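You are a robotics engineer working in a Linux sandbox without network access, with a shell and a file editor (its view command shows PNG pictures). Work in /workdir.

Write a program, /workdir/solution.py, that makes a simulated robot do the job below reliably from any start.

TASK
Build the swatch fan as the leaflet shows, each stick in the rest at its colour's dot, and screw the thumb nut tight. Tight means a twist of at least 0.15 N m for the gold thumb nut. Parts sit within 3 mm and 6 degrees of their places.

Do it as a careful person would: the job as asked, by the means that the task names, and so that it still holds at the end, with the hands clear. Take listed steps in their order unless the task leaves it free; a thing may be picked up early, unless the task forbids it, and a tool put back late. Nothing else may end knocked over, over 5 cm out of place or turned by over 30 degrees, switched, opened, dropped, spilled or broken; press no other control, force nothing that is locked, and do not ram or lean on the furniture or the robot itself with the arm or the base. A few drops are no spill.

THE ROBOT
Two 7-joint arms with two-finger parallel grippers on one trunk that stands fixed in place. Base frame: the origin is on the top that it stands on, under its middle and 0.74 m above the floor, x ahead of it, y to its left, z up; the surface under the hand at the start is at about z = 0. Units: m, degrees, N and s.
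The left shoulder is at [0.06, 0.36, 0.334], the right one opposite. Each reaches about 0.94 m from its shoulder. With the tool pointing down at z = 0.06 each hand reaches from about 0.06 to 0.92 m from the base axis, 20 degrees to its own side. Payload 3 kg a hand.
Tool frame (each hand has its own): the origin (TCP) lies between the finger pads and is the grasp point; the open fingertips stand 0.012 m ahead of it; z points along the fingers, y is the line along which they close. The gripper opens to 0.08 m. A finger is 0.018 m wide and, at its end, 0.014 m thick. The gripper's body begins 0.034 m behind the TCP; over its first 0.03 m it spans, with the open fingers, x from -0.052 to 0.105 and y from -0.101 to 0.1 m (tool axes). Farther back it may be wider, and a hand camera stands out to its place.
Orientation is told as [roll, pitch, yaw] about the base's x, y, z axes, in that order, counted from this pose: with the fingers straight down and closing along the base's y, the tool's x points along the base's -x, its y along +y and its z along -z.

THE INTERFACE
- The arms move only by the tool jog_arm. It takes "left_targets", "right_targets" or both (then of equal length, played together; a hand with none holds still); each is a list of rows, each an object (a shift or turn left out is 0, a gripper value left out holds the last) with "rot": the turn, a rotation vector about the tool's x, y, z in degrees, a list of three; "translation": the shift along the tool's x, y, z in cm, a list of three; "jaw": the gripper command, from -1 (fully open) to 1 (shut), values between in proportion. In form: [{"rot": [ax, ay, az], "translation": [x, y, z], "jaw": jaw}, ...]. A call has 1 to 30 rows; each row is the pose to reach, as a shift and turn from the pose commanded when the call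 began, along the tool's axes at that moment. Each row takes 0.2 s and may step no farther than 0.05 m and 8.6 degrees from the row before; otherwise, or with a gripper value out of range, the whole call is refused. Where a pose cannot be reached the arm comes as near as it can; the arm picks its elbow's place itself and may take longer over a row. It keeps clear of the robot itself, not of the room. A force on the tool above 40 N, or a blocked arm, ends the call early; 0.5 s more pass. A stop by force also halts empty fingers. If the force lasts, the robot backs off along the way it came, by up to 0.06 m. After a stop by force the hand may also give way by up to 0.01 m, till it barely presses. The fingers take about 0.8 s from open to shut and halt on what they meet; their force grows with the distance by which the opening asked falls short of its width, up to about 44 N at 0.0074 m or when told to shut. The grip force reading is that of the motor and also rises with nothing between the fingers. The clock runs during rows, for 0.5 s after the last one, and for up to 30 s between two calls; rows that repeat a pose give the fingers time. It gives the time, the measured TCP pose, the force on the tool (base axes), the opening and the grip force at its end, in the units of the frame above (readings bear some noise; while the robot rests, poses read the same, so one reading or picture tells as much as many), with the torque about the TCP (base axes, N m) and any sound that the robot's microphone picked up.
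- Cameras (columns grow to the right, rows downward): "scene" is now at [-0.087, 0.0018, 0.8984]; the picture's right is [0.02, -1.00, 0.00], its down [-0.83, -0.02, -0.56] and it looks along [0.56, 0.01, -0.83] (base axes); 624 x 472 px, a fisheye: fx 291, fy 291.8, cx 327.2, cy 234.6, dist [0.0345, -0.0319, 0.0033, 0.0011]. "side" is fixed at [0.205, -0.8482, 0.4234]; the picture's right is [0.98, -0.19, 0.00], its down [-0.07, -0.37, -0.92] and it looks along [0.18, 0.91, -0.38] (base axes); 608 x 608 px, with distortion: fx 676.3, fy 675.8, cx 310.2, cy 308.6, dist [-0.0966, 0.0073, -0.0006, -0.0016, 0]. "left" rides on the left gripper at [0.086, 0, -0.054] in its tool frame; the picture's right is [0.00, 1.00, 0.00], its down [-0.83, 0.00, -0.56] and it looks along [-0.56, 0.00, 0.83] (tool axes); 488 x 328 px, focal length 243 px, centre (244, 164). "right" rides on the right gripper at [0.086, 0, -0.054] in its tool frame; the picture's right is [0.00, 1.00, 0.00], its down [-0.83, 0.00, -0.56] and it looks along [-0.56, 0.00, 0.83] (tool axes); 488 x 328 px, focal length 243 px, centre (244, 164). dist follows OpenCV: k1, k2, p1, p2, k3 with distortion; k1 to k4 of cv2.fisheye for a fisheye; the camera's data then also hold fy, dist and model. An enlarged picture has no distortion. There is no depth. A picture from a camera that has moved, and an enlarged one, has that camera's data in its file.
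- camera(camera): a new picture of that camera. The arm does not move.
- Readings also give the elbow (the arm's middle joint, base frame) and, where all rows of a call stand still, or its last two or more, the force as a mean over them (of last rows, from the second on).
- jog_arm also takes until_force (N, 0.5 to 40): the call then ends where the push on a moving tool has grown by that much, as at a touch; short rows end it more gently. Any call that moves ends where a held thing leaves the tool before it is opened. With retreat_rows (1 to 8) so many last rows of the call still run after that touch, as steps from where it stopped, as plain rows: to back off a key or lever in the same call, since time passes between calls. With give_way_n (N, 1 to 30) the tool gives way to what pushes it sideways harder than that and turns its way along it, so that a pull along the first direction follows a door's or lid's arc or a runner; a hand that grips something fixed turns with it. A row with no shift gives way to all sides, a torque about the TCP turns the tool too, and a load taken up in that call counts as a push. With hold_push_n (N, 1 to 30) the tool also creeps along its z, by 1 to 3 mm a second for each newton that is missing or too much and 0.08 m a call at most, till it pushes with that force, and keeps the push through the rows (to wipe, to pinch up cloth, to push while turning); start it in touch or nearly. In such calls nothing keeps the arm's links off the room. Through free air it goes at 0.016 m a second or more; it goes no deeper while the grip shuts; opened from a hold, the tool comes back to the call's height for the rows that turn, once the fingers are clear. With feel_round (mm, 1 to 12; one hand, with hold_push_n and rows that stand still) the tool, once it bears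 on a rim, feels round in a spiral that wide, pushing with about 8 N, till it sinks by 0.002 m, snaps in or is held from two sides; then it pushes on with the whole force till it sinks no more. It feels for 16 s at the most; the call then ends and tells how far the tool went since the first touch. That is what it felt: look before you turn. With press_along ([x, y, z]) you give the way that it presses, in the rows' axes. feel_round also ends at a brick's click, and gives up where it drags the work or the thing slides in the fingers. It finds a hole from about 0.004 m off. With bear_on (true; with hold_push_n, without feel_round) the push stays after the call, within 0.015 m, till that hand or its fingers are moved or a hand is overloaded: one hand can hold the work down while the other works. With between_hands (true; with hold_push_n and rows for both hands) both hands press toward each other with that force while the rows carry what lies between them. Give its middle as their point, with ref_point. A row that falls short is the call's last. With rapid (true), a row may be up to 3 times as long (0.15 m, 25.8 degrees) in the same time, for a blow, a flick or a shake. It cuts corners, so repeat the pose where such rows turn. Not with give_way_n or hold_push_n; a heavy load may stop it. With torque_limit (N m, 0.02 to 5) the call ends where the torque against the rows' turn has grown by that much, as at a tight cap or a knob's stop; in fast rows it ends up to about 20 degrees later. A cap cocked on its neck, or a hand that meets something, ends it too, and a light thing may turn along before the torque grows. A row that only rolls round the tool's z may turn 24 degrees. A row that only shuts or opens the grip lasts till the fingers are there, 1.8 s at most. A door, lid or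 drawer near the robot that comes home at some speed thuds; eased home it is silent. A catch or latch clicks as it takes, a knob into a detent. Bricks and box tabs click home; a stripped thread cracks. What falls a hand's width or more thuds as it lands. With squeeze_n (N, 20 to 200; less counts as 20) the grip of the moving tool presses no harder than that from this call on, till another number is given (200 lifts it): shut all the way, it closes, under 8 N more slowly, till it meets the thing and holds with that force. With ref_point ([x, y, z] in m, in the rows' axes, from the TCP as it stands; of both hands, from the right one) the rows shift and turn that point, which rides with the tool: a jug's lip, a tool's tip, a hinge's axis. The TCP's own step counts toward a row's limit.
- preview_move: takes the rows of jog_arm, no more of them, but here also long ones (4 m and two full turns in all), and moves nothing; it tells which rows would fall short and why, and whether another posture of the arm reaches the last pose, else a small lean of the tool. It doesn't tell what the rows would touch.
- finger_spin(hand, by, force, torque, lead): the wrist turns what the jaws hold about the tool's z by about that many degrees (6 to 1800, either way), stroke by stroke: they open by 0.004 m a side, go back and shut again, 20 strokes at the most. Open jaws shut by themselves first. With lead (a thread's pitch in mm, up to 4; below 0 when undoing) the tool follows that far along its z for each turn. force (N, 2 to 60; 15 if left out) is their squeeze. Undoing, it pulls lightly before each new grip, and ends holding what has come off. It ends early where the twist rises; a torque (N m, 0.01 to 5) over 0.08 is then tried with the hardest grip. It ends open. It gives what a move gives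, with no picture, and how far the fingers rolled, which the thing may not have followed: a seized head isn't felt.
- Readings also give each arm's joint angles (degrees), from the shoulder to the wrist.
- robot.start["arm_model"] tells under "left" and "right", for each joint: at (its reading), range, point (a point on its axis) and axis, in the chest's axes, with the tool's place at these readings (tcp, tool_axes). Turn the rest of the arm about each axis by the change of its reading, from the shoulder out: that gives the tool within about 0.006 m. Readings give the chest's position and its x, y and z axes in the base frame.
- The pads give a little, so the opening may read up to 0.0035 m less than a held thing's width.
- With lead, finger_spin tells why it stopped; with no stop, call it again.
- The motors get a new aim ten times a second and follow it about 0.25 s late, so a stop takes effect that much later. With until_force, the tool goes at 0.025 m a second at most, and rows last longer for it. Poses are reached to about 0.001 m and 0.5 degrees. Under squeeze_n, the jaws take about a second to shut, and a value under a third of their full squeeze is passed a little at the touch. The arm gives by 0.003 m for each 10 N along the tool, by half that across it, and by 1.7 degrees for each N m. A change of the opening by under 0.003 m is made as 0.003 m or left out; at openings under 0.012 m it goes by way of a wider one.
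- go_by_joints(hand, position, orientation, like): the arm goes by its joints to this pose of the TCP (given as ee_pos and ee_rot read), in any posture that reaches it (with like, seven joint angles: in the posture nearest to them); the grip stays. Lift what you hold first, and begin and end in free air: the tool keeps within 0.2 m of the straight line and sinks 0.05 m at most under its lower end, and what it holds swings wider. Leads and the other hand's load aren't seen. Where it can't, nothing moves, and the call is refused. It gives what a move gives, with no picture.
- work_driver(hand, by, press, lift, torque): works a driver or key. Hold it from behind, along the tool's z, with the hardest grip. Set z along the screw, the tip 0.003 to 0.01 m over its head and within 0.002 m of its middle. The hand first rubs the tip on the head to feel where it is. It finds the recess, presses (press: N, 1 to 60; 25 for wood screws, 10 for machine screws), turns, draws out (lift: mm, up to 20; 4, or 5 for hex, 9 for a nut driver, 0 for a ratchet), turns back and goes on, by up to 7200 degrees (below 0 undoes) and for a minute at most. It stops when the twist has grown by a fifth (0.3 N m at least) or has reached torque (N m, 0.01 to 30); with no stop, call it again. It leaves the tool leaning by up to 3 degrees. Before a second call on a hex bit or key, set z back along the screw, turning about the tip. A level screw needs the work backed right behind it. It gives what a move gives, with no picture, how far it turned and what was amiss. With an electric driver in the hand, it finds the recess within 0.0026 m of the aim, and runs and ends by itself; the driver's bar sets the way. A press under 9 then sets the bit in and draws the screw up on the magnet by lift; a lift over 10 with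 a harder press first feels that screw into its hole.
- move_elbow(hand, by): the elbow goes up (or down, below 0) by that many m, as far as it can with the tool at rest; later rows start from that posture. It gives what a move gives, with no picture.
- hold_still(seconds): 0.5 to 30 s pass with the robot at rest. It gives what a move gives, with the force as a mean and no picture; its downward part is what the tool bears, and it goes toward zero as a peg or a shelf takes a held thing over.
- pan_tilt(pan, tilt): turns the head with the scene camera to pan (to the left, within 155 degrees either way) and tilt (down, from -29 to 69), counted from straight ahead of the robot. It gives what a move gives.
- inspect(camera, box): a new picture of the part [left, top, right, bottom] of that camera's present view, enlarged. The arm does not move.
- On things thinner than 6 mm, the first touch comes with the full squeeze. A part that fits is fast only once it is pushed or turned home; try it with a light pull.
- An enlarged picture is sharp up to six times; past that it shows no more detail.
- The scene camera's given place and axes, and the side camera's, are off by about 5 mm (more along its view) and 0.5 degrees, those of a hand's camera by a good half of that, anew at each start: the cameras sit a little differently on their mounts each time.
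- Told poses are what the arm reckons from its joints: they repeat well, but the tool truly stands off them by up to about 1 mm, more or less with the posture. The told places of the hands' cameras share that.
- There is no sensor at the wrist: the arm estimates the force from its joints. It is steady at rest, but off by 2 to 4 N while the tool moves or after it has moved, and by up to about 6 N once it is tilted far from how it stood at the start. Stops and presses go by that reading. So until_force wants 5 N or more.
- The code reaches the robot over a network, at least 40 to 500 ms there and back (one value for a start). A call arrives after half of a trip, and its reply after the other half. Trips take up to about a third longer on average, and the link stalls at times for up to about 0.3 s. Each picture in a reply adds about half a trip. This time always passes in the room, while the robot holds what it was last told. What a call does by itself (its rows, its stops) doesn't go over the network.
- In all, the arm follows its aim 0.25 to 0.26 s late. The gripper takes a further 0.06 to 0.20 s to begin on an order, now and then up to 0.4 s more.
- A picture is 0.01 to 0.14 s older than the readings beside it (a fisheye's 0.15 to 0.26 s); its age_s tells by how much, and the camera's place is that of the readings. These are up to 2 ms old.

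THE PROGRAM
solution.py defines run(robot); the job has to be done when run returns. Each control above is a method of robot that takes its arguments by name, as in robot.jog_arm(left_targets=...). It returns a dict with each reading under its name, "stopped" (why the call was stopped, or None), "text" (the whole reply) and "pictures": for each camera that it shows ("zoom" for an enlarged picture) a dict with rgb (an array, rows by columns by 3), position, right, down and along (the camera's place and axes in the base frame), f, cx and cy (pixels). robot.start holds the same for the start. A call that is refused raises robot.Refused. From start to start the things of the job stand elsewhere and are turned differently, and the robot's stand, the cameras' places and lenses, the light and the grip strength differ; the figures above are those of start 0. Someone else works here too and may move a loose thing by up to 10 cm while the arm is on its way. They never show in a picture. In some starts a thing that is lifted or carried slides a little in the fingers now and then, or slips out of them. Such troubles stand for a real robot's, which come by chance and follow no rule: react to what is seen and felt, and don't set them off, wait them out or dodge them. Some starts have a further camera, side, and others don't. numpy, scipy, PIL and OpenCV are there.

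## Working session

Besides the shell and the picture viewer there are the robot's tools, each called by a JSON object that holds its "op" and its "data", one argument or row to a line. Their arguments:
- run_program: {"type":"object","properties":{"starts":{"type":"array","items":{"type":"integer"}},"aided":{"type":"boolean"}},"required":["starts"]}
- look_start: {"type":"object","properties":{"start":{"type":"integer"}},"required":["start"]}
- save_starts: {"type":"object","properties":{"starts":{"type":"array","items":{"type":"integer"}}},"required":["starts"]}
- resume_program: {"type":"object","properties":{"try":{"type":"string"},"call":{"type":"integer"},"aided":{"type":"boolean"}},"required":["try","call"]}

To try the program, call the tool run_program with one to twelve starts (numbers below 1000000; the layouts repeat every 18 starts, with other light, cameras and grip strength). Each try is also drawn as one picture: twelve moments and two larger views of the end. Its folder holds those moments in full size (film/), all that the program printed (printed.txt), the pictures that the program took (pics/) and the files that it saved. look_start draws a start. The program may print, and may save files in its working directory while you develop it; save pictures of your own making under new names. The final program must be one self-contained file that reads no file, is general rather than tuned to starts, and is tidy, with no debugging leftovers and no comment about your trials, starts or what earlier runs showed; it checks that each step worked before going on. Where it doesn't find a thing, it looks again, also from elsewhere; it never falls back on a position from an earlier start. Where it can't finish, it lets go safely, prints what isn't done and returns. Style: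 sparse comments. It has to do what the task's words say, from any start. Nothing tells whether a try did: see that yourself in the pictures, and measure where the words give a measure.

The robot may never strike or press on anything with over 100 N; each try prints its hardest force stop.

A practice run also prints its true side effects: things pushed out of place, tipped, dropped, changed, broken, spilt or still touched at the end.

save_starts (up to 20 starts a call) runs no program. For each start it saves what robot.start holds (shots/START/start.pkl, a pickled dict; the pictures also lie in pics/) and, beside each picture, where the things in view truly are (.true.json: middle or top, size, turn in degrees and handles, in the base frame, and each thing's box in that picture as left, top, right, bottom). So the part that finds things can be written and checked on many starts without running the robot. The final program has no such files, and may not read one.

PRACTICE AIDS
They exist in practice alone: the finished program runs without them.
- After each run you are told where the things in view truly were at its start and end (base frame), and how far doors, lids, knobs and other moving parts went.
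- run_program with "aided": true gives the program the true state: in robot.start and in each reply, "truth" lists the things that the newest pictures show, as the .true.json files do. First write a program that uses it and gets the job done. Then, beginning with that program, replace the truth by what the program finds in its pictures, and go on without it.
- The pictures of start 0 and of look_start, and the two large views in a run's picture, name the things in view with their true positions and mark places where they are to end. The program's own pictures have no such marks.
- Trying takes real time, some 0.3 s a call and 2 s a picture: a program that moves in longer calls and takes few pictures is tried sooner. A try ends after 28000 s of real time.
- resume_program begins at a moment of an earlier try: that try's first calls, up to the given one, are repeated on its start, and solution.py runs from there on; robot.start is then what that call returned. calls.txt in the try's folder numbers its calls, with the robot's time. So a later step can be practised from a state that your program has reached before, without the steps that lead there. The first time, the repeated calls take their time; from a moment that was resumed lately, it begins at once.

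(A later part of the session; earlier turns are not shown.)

View /workdir/m0.png

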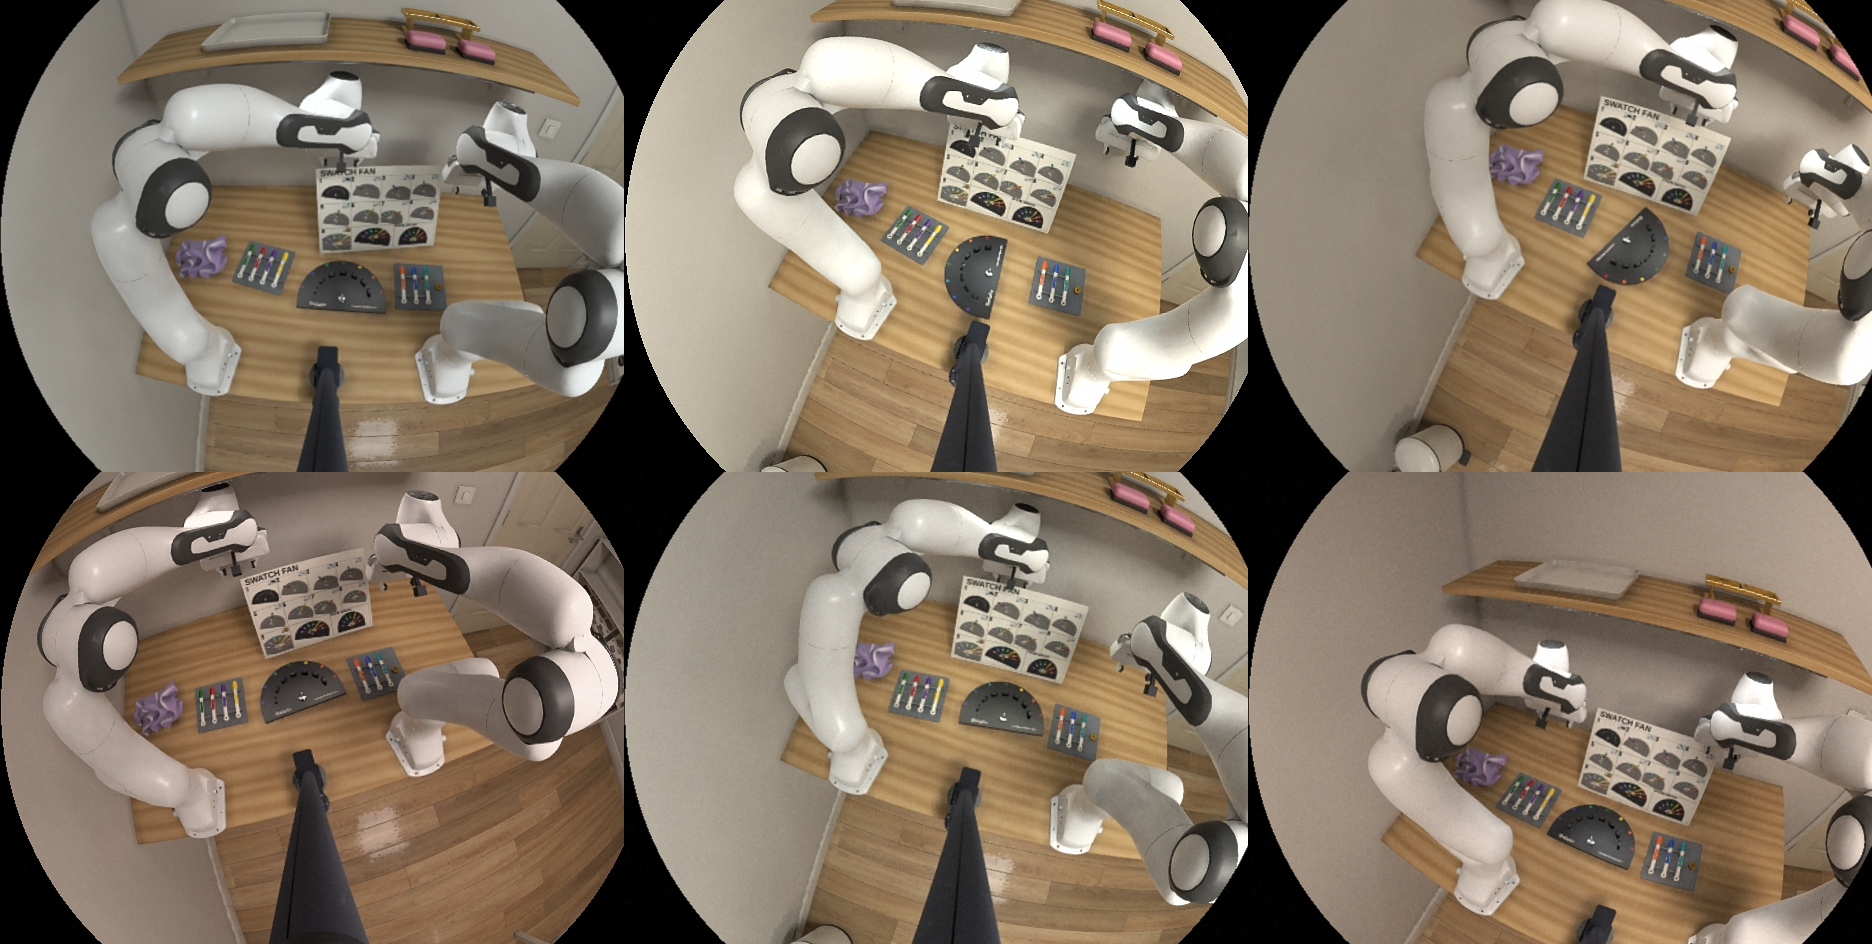

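View /workdir/m1.png

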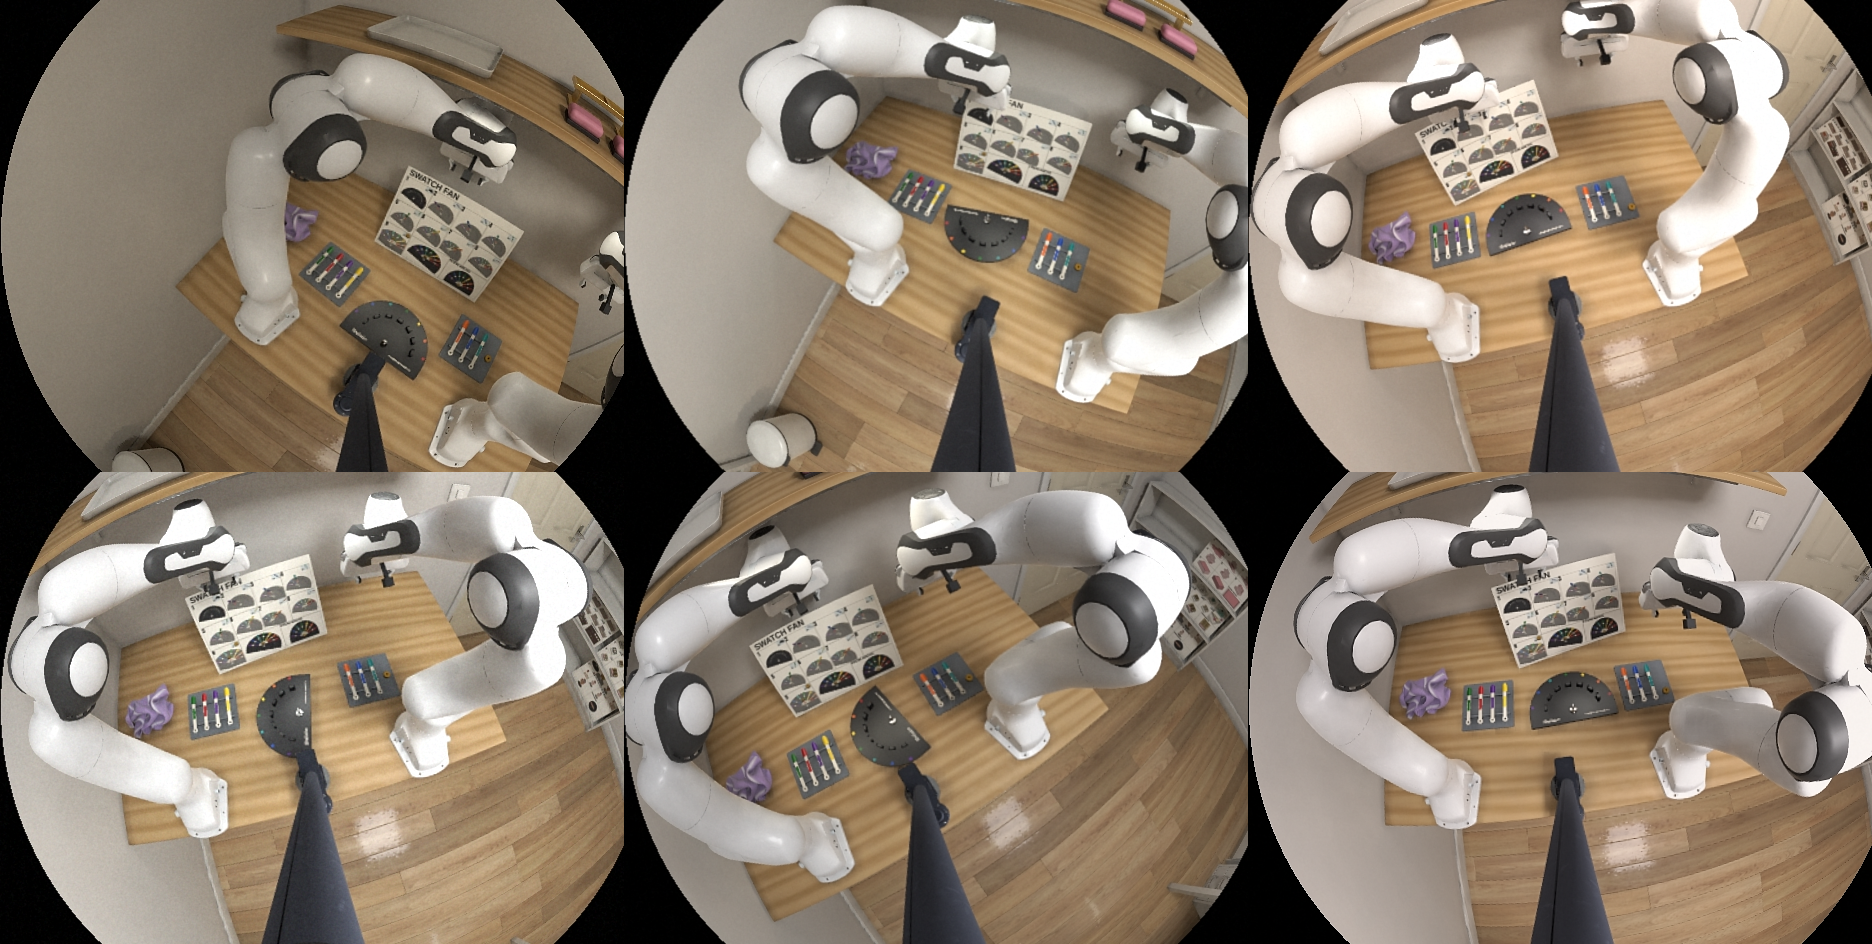

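```bash
cd /workdir; cat > solution.py <<'EOF'
import numpy as np, cv2, pickle
def run(robot):
    def z(cam, box, name):
        r = robot.inspect(camera=cam, box=box)
        p = r['pictures']['zoom']
        print(name, {k:(v if k!='rgb' else v.shape) for k,v in p.items()})
        print(r['text'])
    z('scene',[312,155,452,260],'leaflet')
    z('scene',[312,165,382,215],'leaflet')
    z('scene',[375,165,445,215],'leaflet')
    z('scene',[312,205,382,255],'leaflet')
    z('scene',[375,205,445,255],'leaflet')
    z('scene',[290,245,394,325],'stand')
    z('side',[180,310,340,440],'stand')
    z('side',[210,420,370,550],'board')
    z('side',[190,325,290,410],'stand')
EOF
```

```text
(no output)
```

{"op": "run_program", "data": {
  "starts": [0],
  "aided": true
}}

```text
start 0: the program ran to its end; ended at 1 s after 9 calls; force stops 0; side effects: none; picture: runs/002_start0/film.png
truly, at the start (base frame, m): swatch stand middle [0.297, -0.04, 0.028], turned -92.0 degrees; purple display stick middle [0.35, 0.212, 0.019], turned -103.0 degrees; blue display stick middle [0.299, -0.284, 0.019], turned -92.0 degrees; teal display stick middle [0.297, -0.326, 0.019], turned -92.0 degrees; green display stick middle [0.368, 0.294, 0.019], turned -103.0 degrees; yellow display stick middle [0.341, 0.171, 0.019], turned -103.0 degrees; orange display stick middle [0.301, -0.242, 0.019], turned -92.0 degrees; red display stick middle [0.359, 0.253, 0.019], turned -103.0 degrees; gold thumb nut middle [0.291, -0.368, 0.015], turned 88.0 degrees; swatch fan leaflet middle [0.537, -0.158, 0.133], turned -83.0 degrees; parts board middle [0.299, -0.305, 0.009], turned -92.0 degrees; parts board middle [0.355, 0.232, 0.009], turned -103.0 degrees
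truly, at the end (base frame, m): swatch stand middle [0.297, -0.04, 0.028], turned -92.0 degrees; purple display stick middle [0.35, 0.212, 0.019], turned -103.0 degrees; blue display stick middle [0.299, -0.284, 0.019], turned -92.0 degrees; teal display stick middle [0.297, -0.326, 0.019], turned -92.0 degrees; green display stick middle [0.368, 0.294, 0.019], turned -103.0 degrees; yellow display stick middle [0.341, 0.171, 0.019], turned -103.0 degrees; orange display stick middle [0.301, -0.242, 0.019], turned -92.0 degrees; red display stick middle [0.359, 0.253, 0.019], turned -103.0 degrees; gold thumb nut middle [0.291, -0.368, 0.015], turned 88.0 degrees; swatch fan leaflet middle [0.537, -0.158, 0.133], turned -83.0 degrees; parts board middle [0.299, -0.305, 0.009], turned -92.0 degrees; parts board middle [0.355, 0.232, 0.009], turned -103.0 degrees
et {'position': array([-0.087 ,  0.0018,  0.8984]), 'right': array([ 0.0244, -0.9997,  0.    ]), 'down': array([-0.8284, -0.0203, -0.5598]), 'along': array([ 0.5596,  0.0137, -0.8286]), 'f': 2327.8, 'cx': 148.0, 'cy': 675.8, 'age_s': 0.222, 'rgb': (624, 624, 3)}
8.00 times; it has an f, cx and cy of its own
leaflet {'position': array([-0.087 ,  0.0018,  0.8984]), 'right': array([ 0.0244, -0.9997,  0.    ]), 'down': array([-0.8284, -0.0203, -0.5598]), 'along': array([ 0.5596,  0.0137, -0.8286]), 'f': 2323.9, 'cx': -385.4, 'cy': 688.2, 'age_s': 0.202, 'rgb': (624, 624, 3)}
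7.99 times; it has an f, cx and cy of its own
leaflet {'position': array([-0.087 ,  0.0018,  0.8984]), 'right': array([ 0.0244, -0.9997,  0.    ]), 'down': array([-0.8284, -0.0203, -0.5598]), 'along': array([ 0.5596,  0.0137, -0.8286]), 'f': 2327.8, 'cx': 150.6, 'cy': 349.3, 'age_s': 0.225, 'rgb': (624, 624, 3)}
8.00 times; it has an f, cx and cy of its own
leaflet {'position': array([-0.087 ,  0.0018,  0.8984]), 'right': array([ 0.0245, -0.9997,  0.    ]), 'down': array([-0.8284, -0.0203, -0.5598]), 'along': array([ 0.5596,  0.0137, -0.8286]), 'f': 2327.8, 'cx': -378.7, 'cy': 350.8, 'age_s': 0.205, 'rgb': (624, 624, 3)}
8.00 times; it has an f, cx and cy of its own
stand {'position': array([-0.087 ,  0.0018,  0.8984]), 'right': array([ 0.0245, -0.9997,  0.    ]), 'down': array([-0.8284, -0.0203, -0.5598]), 'along': array([ 0.5596,  0.0137, -0.8286]), 'f': 1674.7, 'cx': 221.3, 'cy': 10.3, 'age_s': 0.229, 'rgb': (624, 624, 3)}
5.75 times; it has an f, cx and cy of its own
stand {'position': array([ 0.205 , -0.8482,  0.4234]), 'right': array([ 0.981 , -0.1942,  0.    ]), 'down': array([-0.0739, -0.3735, -0.9247]), 'along': array([ 0.1796,  0.9071, -0.3807]), 'f': 2554.1, 'cx': 494.9, 'cy': 51.3, 'age_s': 0.079, 'rgb': (608, 608, 3)}
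3.78 times; it has an f, cx and cy of its own
board {'position': array([ 0.205 , -0.8482,  0.4234]), 'right': array([ 0.981 , -0.1942,  0.    ]), 'down': array([-0.0739, -0.3735, -0.9247]), 'along': array([ 0.1796,  0.9071, -0.3807]), 'f': 2532.6, 'cx': 380.1, 'cy': -364.7, 'age_s': 0.112, 'rgb': (608, 608, 3)}
3.74 times; it has an f, cx and cy of its own
stand {'position': array([ 0.205 , -0.8482,  0.4234]), 'right': array([ 0.981 , -0.1942,  0.    ]), 'down': array([-0.0739, -0.3735, -0.9247]), 'along': array([ 0.1796,  0.9071, -0.3807]), 'f': 4090.4, 'cx': 730.3, 'cy': -54.1, 'age_s': 0.059, 'rgb': (608, 608, 3)}
6.05 times; it has an f, cx and cy of its own
```

```bash
cd /workdir; ls -R runs/002_start0 | head -60; cat runs/002_start0/calls.txt; cat > mont.py <<'EOF'
import sys
from PIL import Image
def mont(out, files, cols=3, size=None):
    ims=[Image.open(f).convert('RGB') for f in files]
    if size: ims=[i.resize((size,int(size*i.height/i.width)),Image.LANCZOS) for i in ims]
    w=max(i.width for i in ims);h=max(i.height for i in ims)
    rows=(len(ims)+cols-1)//cols
    W=Image.new('RGB',(w*cols,h*rows))
    for k,i in enumerate(ims): W.paste(i,((k%cols)*w,(k//cols)*h))
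    W.save(out)
if __name__=='__main__':
    mont(sys.argv[1],sys.argv[4:],int(sys.argv[2]),int(sys.argv[3]) or None)
EOF
python3 mont.py a.png 2 0 $(ls runs/002_start0/pics/*zoom*.png | sed -n 2,5p); python3 mont.py b.png 2 0 $(ls runs/002_start0/pics/*zoom*.png | sed -n 6,9p)
```

```text
runs/002_start0:
calls.txt
film
film.png
pics
printed.txt
solution.py

runs/002_start0/film:
00_0s.png
01_0s.png
02_0s.png
03_0s.png
04_0s.png
05_0s.png
06_1s.png
07_1s.png
08_1s.png
09_1s.png
10_1s.png
11_1s.png

runs/002_start0/pics:
000_left.json
000_left.png
000_right.json
000_right.png
000_scene.json
000_scene.png
000_side.json
000_side.png
001_zoom.json
001_zoom.png
002_zoom.json
002_zoom.png
003_zoom.json
003_zoom.png
004_zoom.json
004_zoom.png
005_zoom.json
005_zoom.png
006_zoom.json
006_zoom.png
007_zoom.json
007_zoom.png
008_zoom.json
008_zoom.png
009_zoom.json
009_zoom.png
1 0.1 s inspect
2 0.1 s inspect
3 0.2 s inspect
4 0.3 s inspect
5 0.4 s inspect
6 0.5 s inspect
7 0.5 s inspect
8 0.6 s inspect
9 0.7 s inspect
```

View /workdir/a.png

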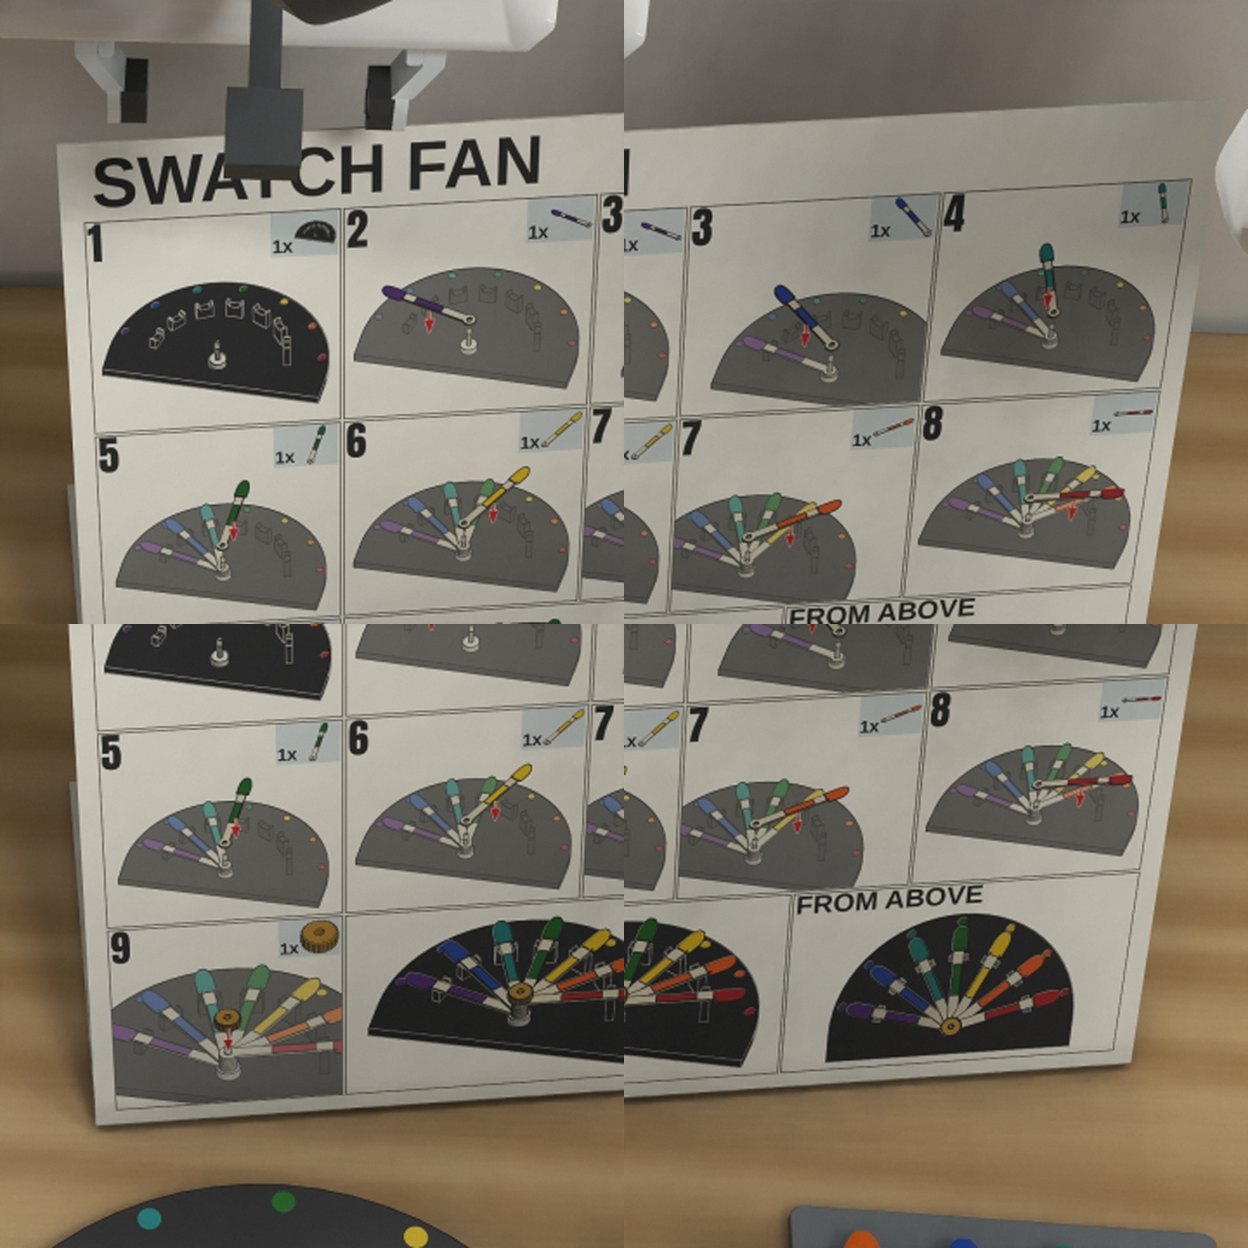

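View /workdir/b.png

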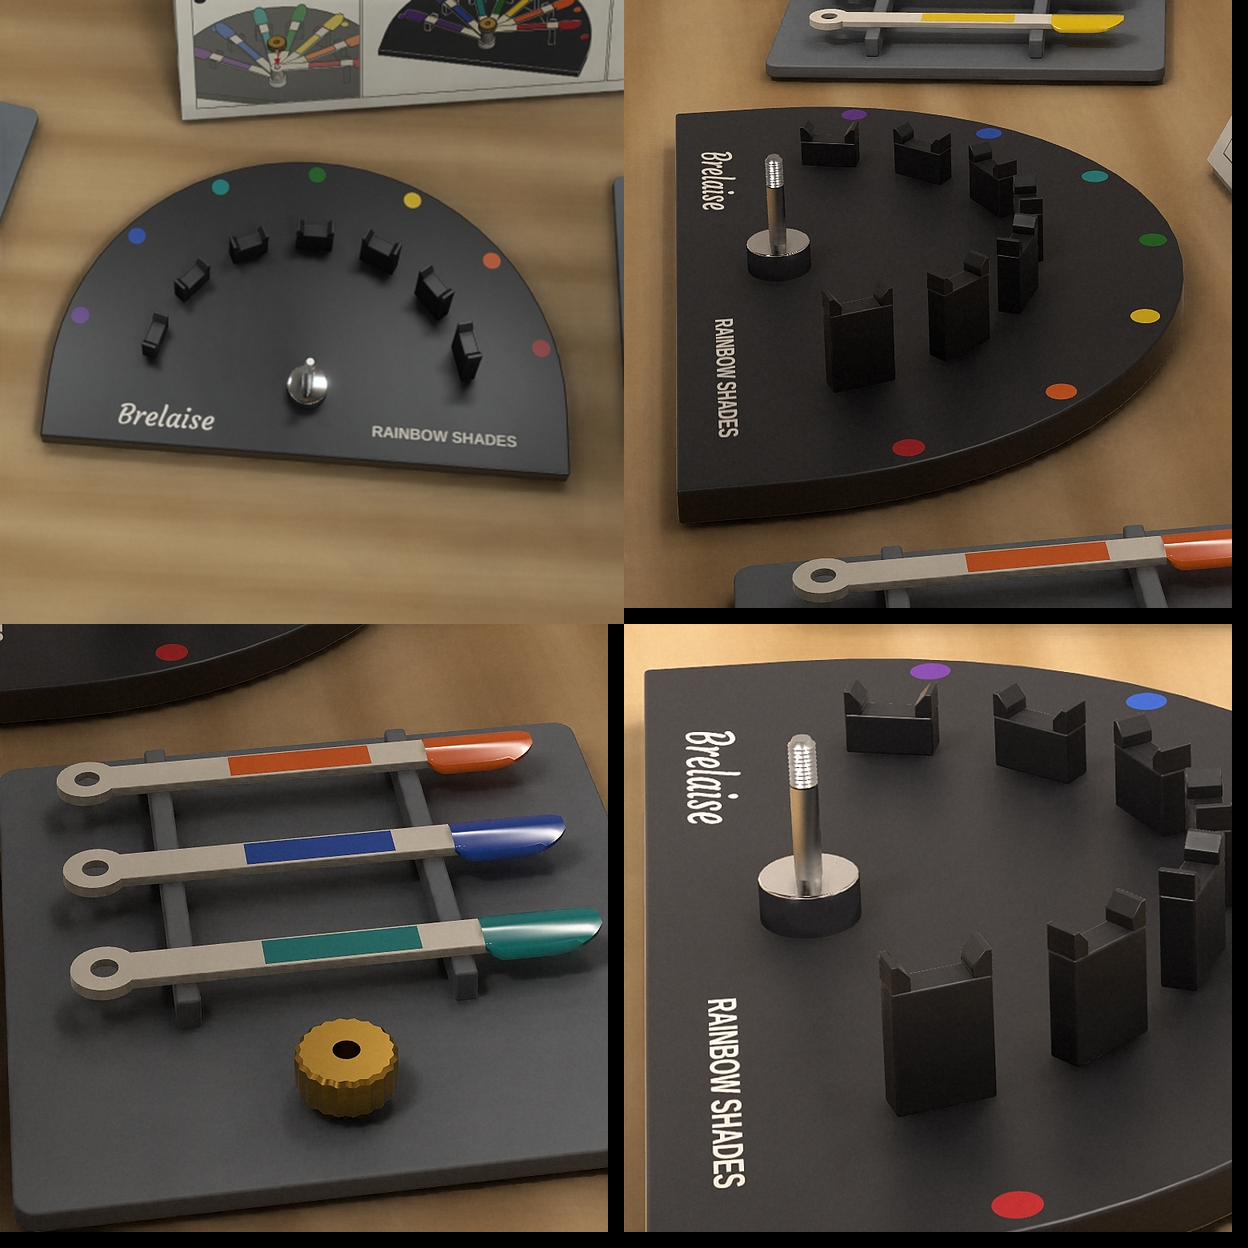

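```bash
cd /workdir
cat > lib0.py <<'EOF'
import numpy as np, cv2, pickle
from scipy.spatial.transform import Rotation as Rot
R0=np.diag([-1.,1,-1])
def Rtool(yaw,pitch=0,roll=0): return Rot.from_euler('xyz',[roll,pitch,yaw],degrees=True).as_matrix()@R0
class B:
    def __init__(s,robot):
        s.r=robot; s.last=robot.start; s.log=[]
    def pose(s,h):
        e=s.last[h+'_ee_rot']
        return np.array(s.last[h+'_ee_pos']),Rtool(e[2],e[1],e[0])
    def show(s,h):
        l=s.last
        print(h,l['t'],l[h+'_ee_pos'],l[h+'_ee_rot'],l[h+'_joint angles'],l[h+'_force'],l[h+'_opening'],l[h+'_grasp_force'],l['stopped'])
    def move(s,h,p,yaw,jaw=None,pitch=0,step=0.035,hold=1,**kw):
        p0,R=s.pose(h); R1=Rtool(yaw,0,0)@Rot.from_euler('y',pitch,degrees=True).as_matrix()
        d=R.T@(np.array(p)-p0); w=Rot.from_matrix(R.T@R1).as_rotvec(degrees=True)
        n=int(max(1,np.ceil(np.linalg.norm(d)/step),np.ceil(np.linalg.norm(w)/8)))
        rows=[dict(rot=list(w*min(k,n)/n),translation=list(100*d*min(k,n)/n)) for k in range(1,n+1+hold)]
        if jaw is not None:
            for r in rows: r['jaw']=jaw
        s.last=s.r.jog_arm(**{h+'_targets':rows},**kw); s.show(h)
        return s.last
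    def cam(s,h,box=None,tag=''):
        r=s.r.camera(camera=h) if box is None else s.r.inspect(camera=h,box=box)
        p=r['pictures'][h if box is None else 'zoom']
        s.log.append(dict(tag=tag,hand=h,pic=p,state={k:v for k,v in s.last.items() if k not in('pictures','text')}))
        return p
    def save(s): pickle.dump(s.log,open('log.pkl','wb'))
EOF
cat lib0.py > solution.py; cat >> solution.py <<'EOF'
def run(robot):
    b=B(robot)
    r=b.move('left',[0.35,0.3,0.35],0); print(r['text'], r['pictures'].keys())
    b.move('right',[0.3,-0.3,0.2],0); b.cam('right')
    b.move('right',[0.3,-0.04,0.22],0); b.cam('right')
    b.move('right',[0.27,-0.04,0.15],0); b.cam('right'); b.cam('right',[44,0,444,328])
    b.move('right',[0.3,-0.04,0.15],60); b.cam('right'); b.cam('right',[44,0,444,328])
    b.move('right',[0.3,-0.04,0.15],-50); b.cam('right'); b.cam('right',[44,0,444,328])
    b.move('right',[0.3,-0.04,0.15],-85); b.cam('right')
    b.move('right',[0.3,-0.04,0.15],-110); b.cam('right')
    b.move('right',[0.3,-0.04,0.085],0); b.cam('right'); b.cam('right',[164,40,324,200])
    b.move('right',[0.3,-0.284,0.085],0); b.cam('right'); b.cam('right',[124,20,364,260])
    b.move('right',[0.3,-0.284,0.05],0,jaw=0.3); b.cam('right'); b.cam('right',[124,20,364,328])
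    b.move('right',[0.3,-0.284,0.2],0,jaw=1); b.cam('right'); b.cam('right',[194,228,294,328])
    b.save()
EOF
```

```text
(no output)
```

{"op": "run_program", "data": {
  "starts": [0],
  "aided": true
}}

```text
start 0: the program ran to its end; ended at 28 s after 30 calls; force stops 0; side effects: none; picture: runs/003_start0/film.png
truly, at the start (base frame, m): swatch stand middle [0.297, -0.04, 0.028], turned -92.0 degrees; purple display stick middle [0.35, 0.212, 0.019], turned -103.0 degrees; blue display stick middle [0.299, -0.284, 0.019], turned -92.0 degrees; teal display stick middle [0.297, -0.326, 0.019], turned -92.0 degrees; green display stick middle [0.368, 0.294, 0.019], turned -103.0 degrees; yellow display stick middle [0.341, 0.171, 0.019], turned -103.0 degrees; orange display stick middle [0.301, -0.242, 0.019], turned -92.0 degrees; red display stick middle [0.359, 0.253, 0.019], turned -103.0 degrees; gold thumb nut middle [0.291, -0.368, 0.015], turned 88.0 degrees; swatch fan leaflet middle [0.537, -0.158, 0.133], turned -83.0 degrees; parts board middle [0.299, -0.305, 0.009], turned -92.0 degrees; parts board middle [0.355, 0.232, 0.009], turned -103.0 degrees
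truly, at the end (base frame, m): swatch stand middle [0.222, 0.023, 0.028], turned -92.0 degrees; purple display stick middle [0.35, 0.212, 0.019], turned -103.0 degrees; blue display stick middle [0.299, -0.284, 0.019], turned -92.0 degrees; teal display stick middle [0.297, -0.326, 0.019], turned -92.0 degrees; green display stick middle [0.368, 0.294, 0.019], turned -103.0 degrees; yellow display stick middle [0.341, 0.171, 0.019], turned -103.0 degrees; orange display stick middle [0.301, -0.242, 0.019], turned -92.0 degrees; red display stick middle [0.359, 0.253, 0.019], turned -103.0 degrees; gold thumb nut middle [0.291, -0.368, 0.015], turned 88.0 degrees; parts board middle [0.299, -0.305, 0.009], turned -92.0 degrees; swatch fan leaflet middle [0.537, -0.158, 0.133], turned -83.0 degrees; parts board middle [0.355, 0.232, 0.009], turned -103.0 degrees; purple towel middle [0.368, 0.464, 0.023], its own corners [[0.29, 0.528, 0.003], [0.362, 0.411, 0.002], [0.479, 0.407, 0.003], [0.334, 0.546, 0.011]], 25% lying open
left 3.0 [0.35, 0.3003, 0.3498] [0.0, 0.0, 0.1] [21.2, -48.9, -8.3, 157.6, -6.5, 71.1, 18.0] [0.1, -1.4, -0.8] 0.08 0.1 None
t: 3.0
left_ee_pos: [0.35, 0.3003, 0.3498]
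left_ee_rot: [0.0, 0.0, 0.1]
left_force: [0.1, -1.4, -0.8]
left_ft_torque: [0.21, 0.11, -0.08]
left_opening: 0.08
left_grasp_force: 0.1
left_joint angles: [21.2, -48.9, -8.3, 157.6, -6.5, 71.1, 18.0]
left_elbow: [-0.1081, 0.4383, 0.6031]
right_ee_pos: [0.4381, -0.3836, 0.3396]
right_ee_rot: [0.0, 0.0, 0.0]
right_force: [-0.3, -0.4, -0.1]
right_ft_torque: [0.05, -0.1, -0.09]
right_opening: 0.08
right_grasp_force: 0.1
right_joint angles: [-3.2, -30.4, -0.4, 147.5, -0.2, 62.9, -3.4]
right_elbow: [-0.029, -0.356, 0.648]
left joints allow a turn about the tool's z of: [280.0, -140.0]
chest position: [0.0001, -0.0, 0.3341]
chest axes: [[1.0, 0.0001, 0.0], [-0.0001, 1.0, 0.0], [0.0, 0.0, 1.0]]
head pan, tilt: [1.4, 56.0] dict_keys([])
right 5.6 [0.3022, -0.3017, 0.2029] [-0.2, -0.2, 0.1] [-39.5, -86.4, 67.4, 173.8, 67.1, 88.6, -33.8] [-0.1, 0.4, 0.1] 0.08 0.0 None
right 8.0 [0.3003, -0.0396, 0.2205] [0.2, 0.1, -0.1] [-26.7, -69.3, 76.0, 147.6, 67.5, 80.0, 5.2] [-1.5, 1.1, -1.1] 0.08 0.0 None
right 9.4 [0.27, -0.0408, 0.1499] [0.2, 0.1, -0.1] [-22.8, -70.3, 86.7, 152.4, 77.9, 74.2, 6.0] [-0.4, 1.5, 0.9] 0.08 0.1 None
right 11.9 [0.3003, -0.0396, 0.1498] [0.0, 0.3, 60.2] [-29.0, -59.0, 88.2, 149.5, 71.4, 64.7, -54.9] [-1.2, -0.4, -0.3] 0.08 0.0 None
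right 15.8 [0.2998, -0.0398, 0.1501] [0.2, 0.0, -50.1] [-28.6, -59.3, 88.1, 149.9, 72.0, 64.6, 55.2] [0.3, -0.3, -2.5] 0.08 0.0 None
right 17.8 [0.2998, -0.0397, 0.1498] [0.2, -0.1, -85.1] [-28.6, -59.4, 88.2, 149.8, 71.9, 64.6, 90.3] [-0.2, -0.2, -0.2] 0.08 0.1 None
right 19.4 [0.3004, -0.0406, 0.1502] [-0.3, -0.3, -109.8] [-29.1, -60.3, 88.0, 149.5, 72.1, 66.1, 114.5] [-0.3, 0.3, 1.0] 0.08 0.0 None
right 23.0 [0.3003, -0.0399, 0.0851] [0.3, -0.2, -0.2] [-38.2, -48.7, 103.5, 149.1, 75.8, 48.7, 3.2] [-1.8, -1.3, 0.3] 0.08 0.0 None
right 25.4 [0.3003, -0.2842, 0.0856] [-0.1, 0.2, 0.0] [-42.3, -53.0, 92.5, 173.7, 87.5, 53.1, -34.3] [-0.8, 0.2, -0.3] 0.08 0.1 None
right 26.7 [0.2995, -0.2837, 0.0495] [-0.2, -0.2, 0.1] [-51.5, -51.4, 105.3, 170.9, 98.0, 49.3, -40.1] [-0.3, 1.4, 0.1] 0.0283 0.1 None
right 28.1 [0.3024, -0.2835, 0.0892] [0.2, 0.1, 0.1] [-41.2, -66.9, 94.6, 173.6, 92.0, 66.7, -34.4] [0.2, 1.5, -1.5] 0.0 31.8 None
```

```bash
cd /workdir; ls runs/003_start0/pics/*.png | xargs -n1 basename | tr '\n' ' '; python3 mont.py a.png 4 440 $(ls runs/003_start0/pics/*.png | sed -n 5,24p)
```

```text
000_left.png 000_right.png 000_scene.png 000_side.png 004_right.png 006_right.png 008_right.png 009_zoom.png 012_right.png 013_zoom.png 015_right.png 016_zoom.png 019_right.png 021_right.png 024_right.png 025_zoom.png 027_right.png 028_zoom.png 030_right.png 031_zoom.png 034_right.png 035_zoom.png 
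```

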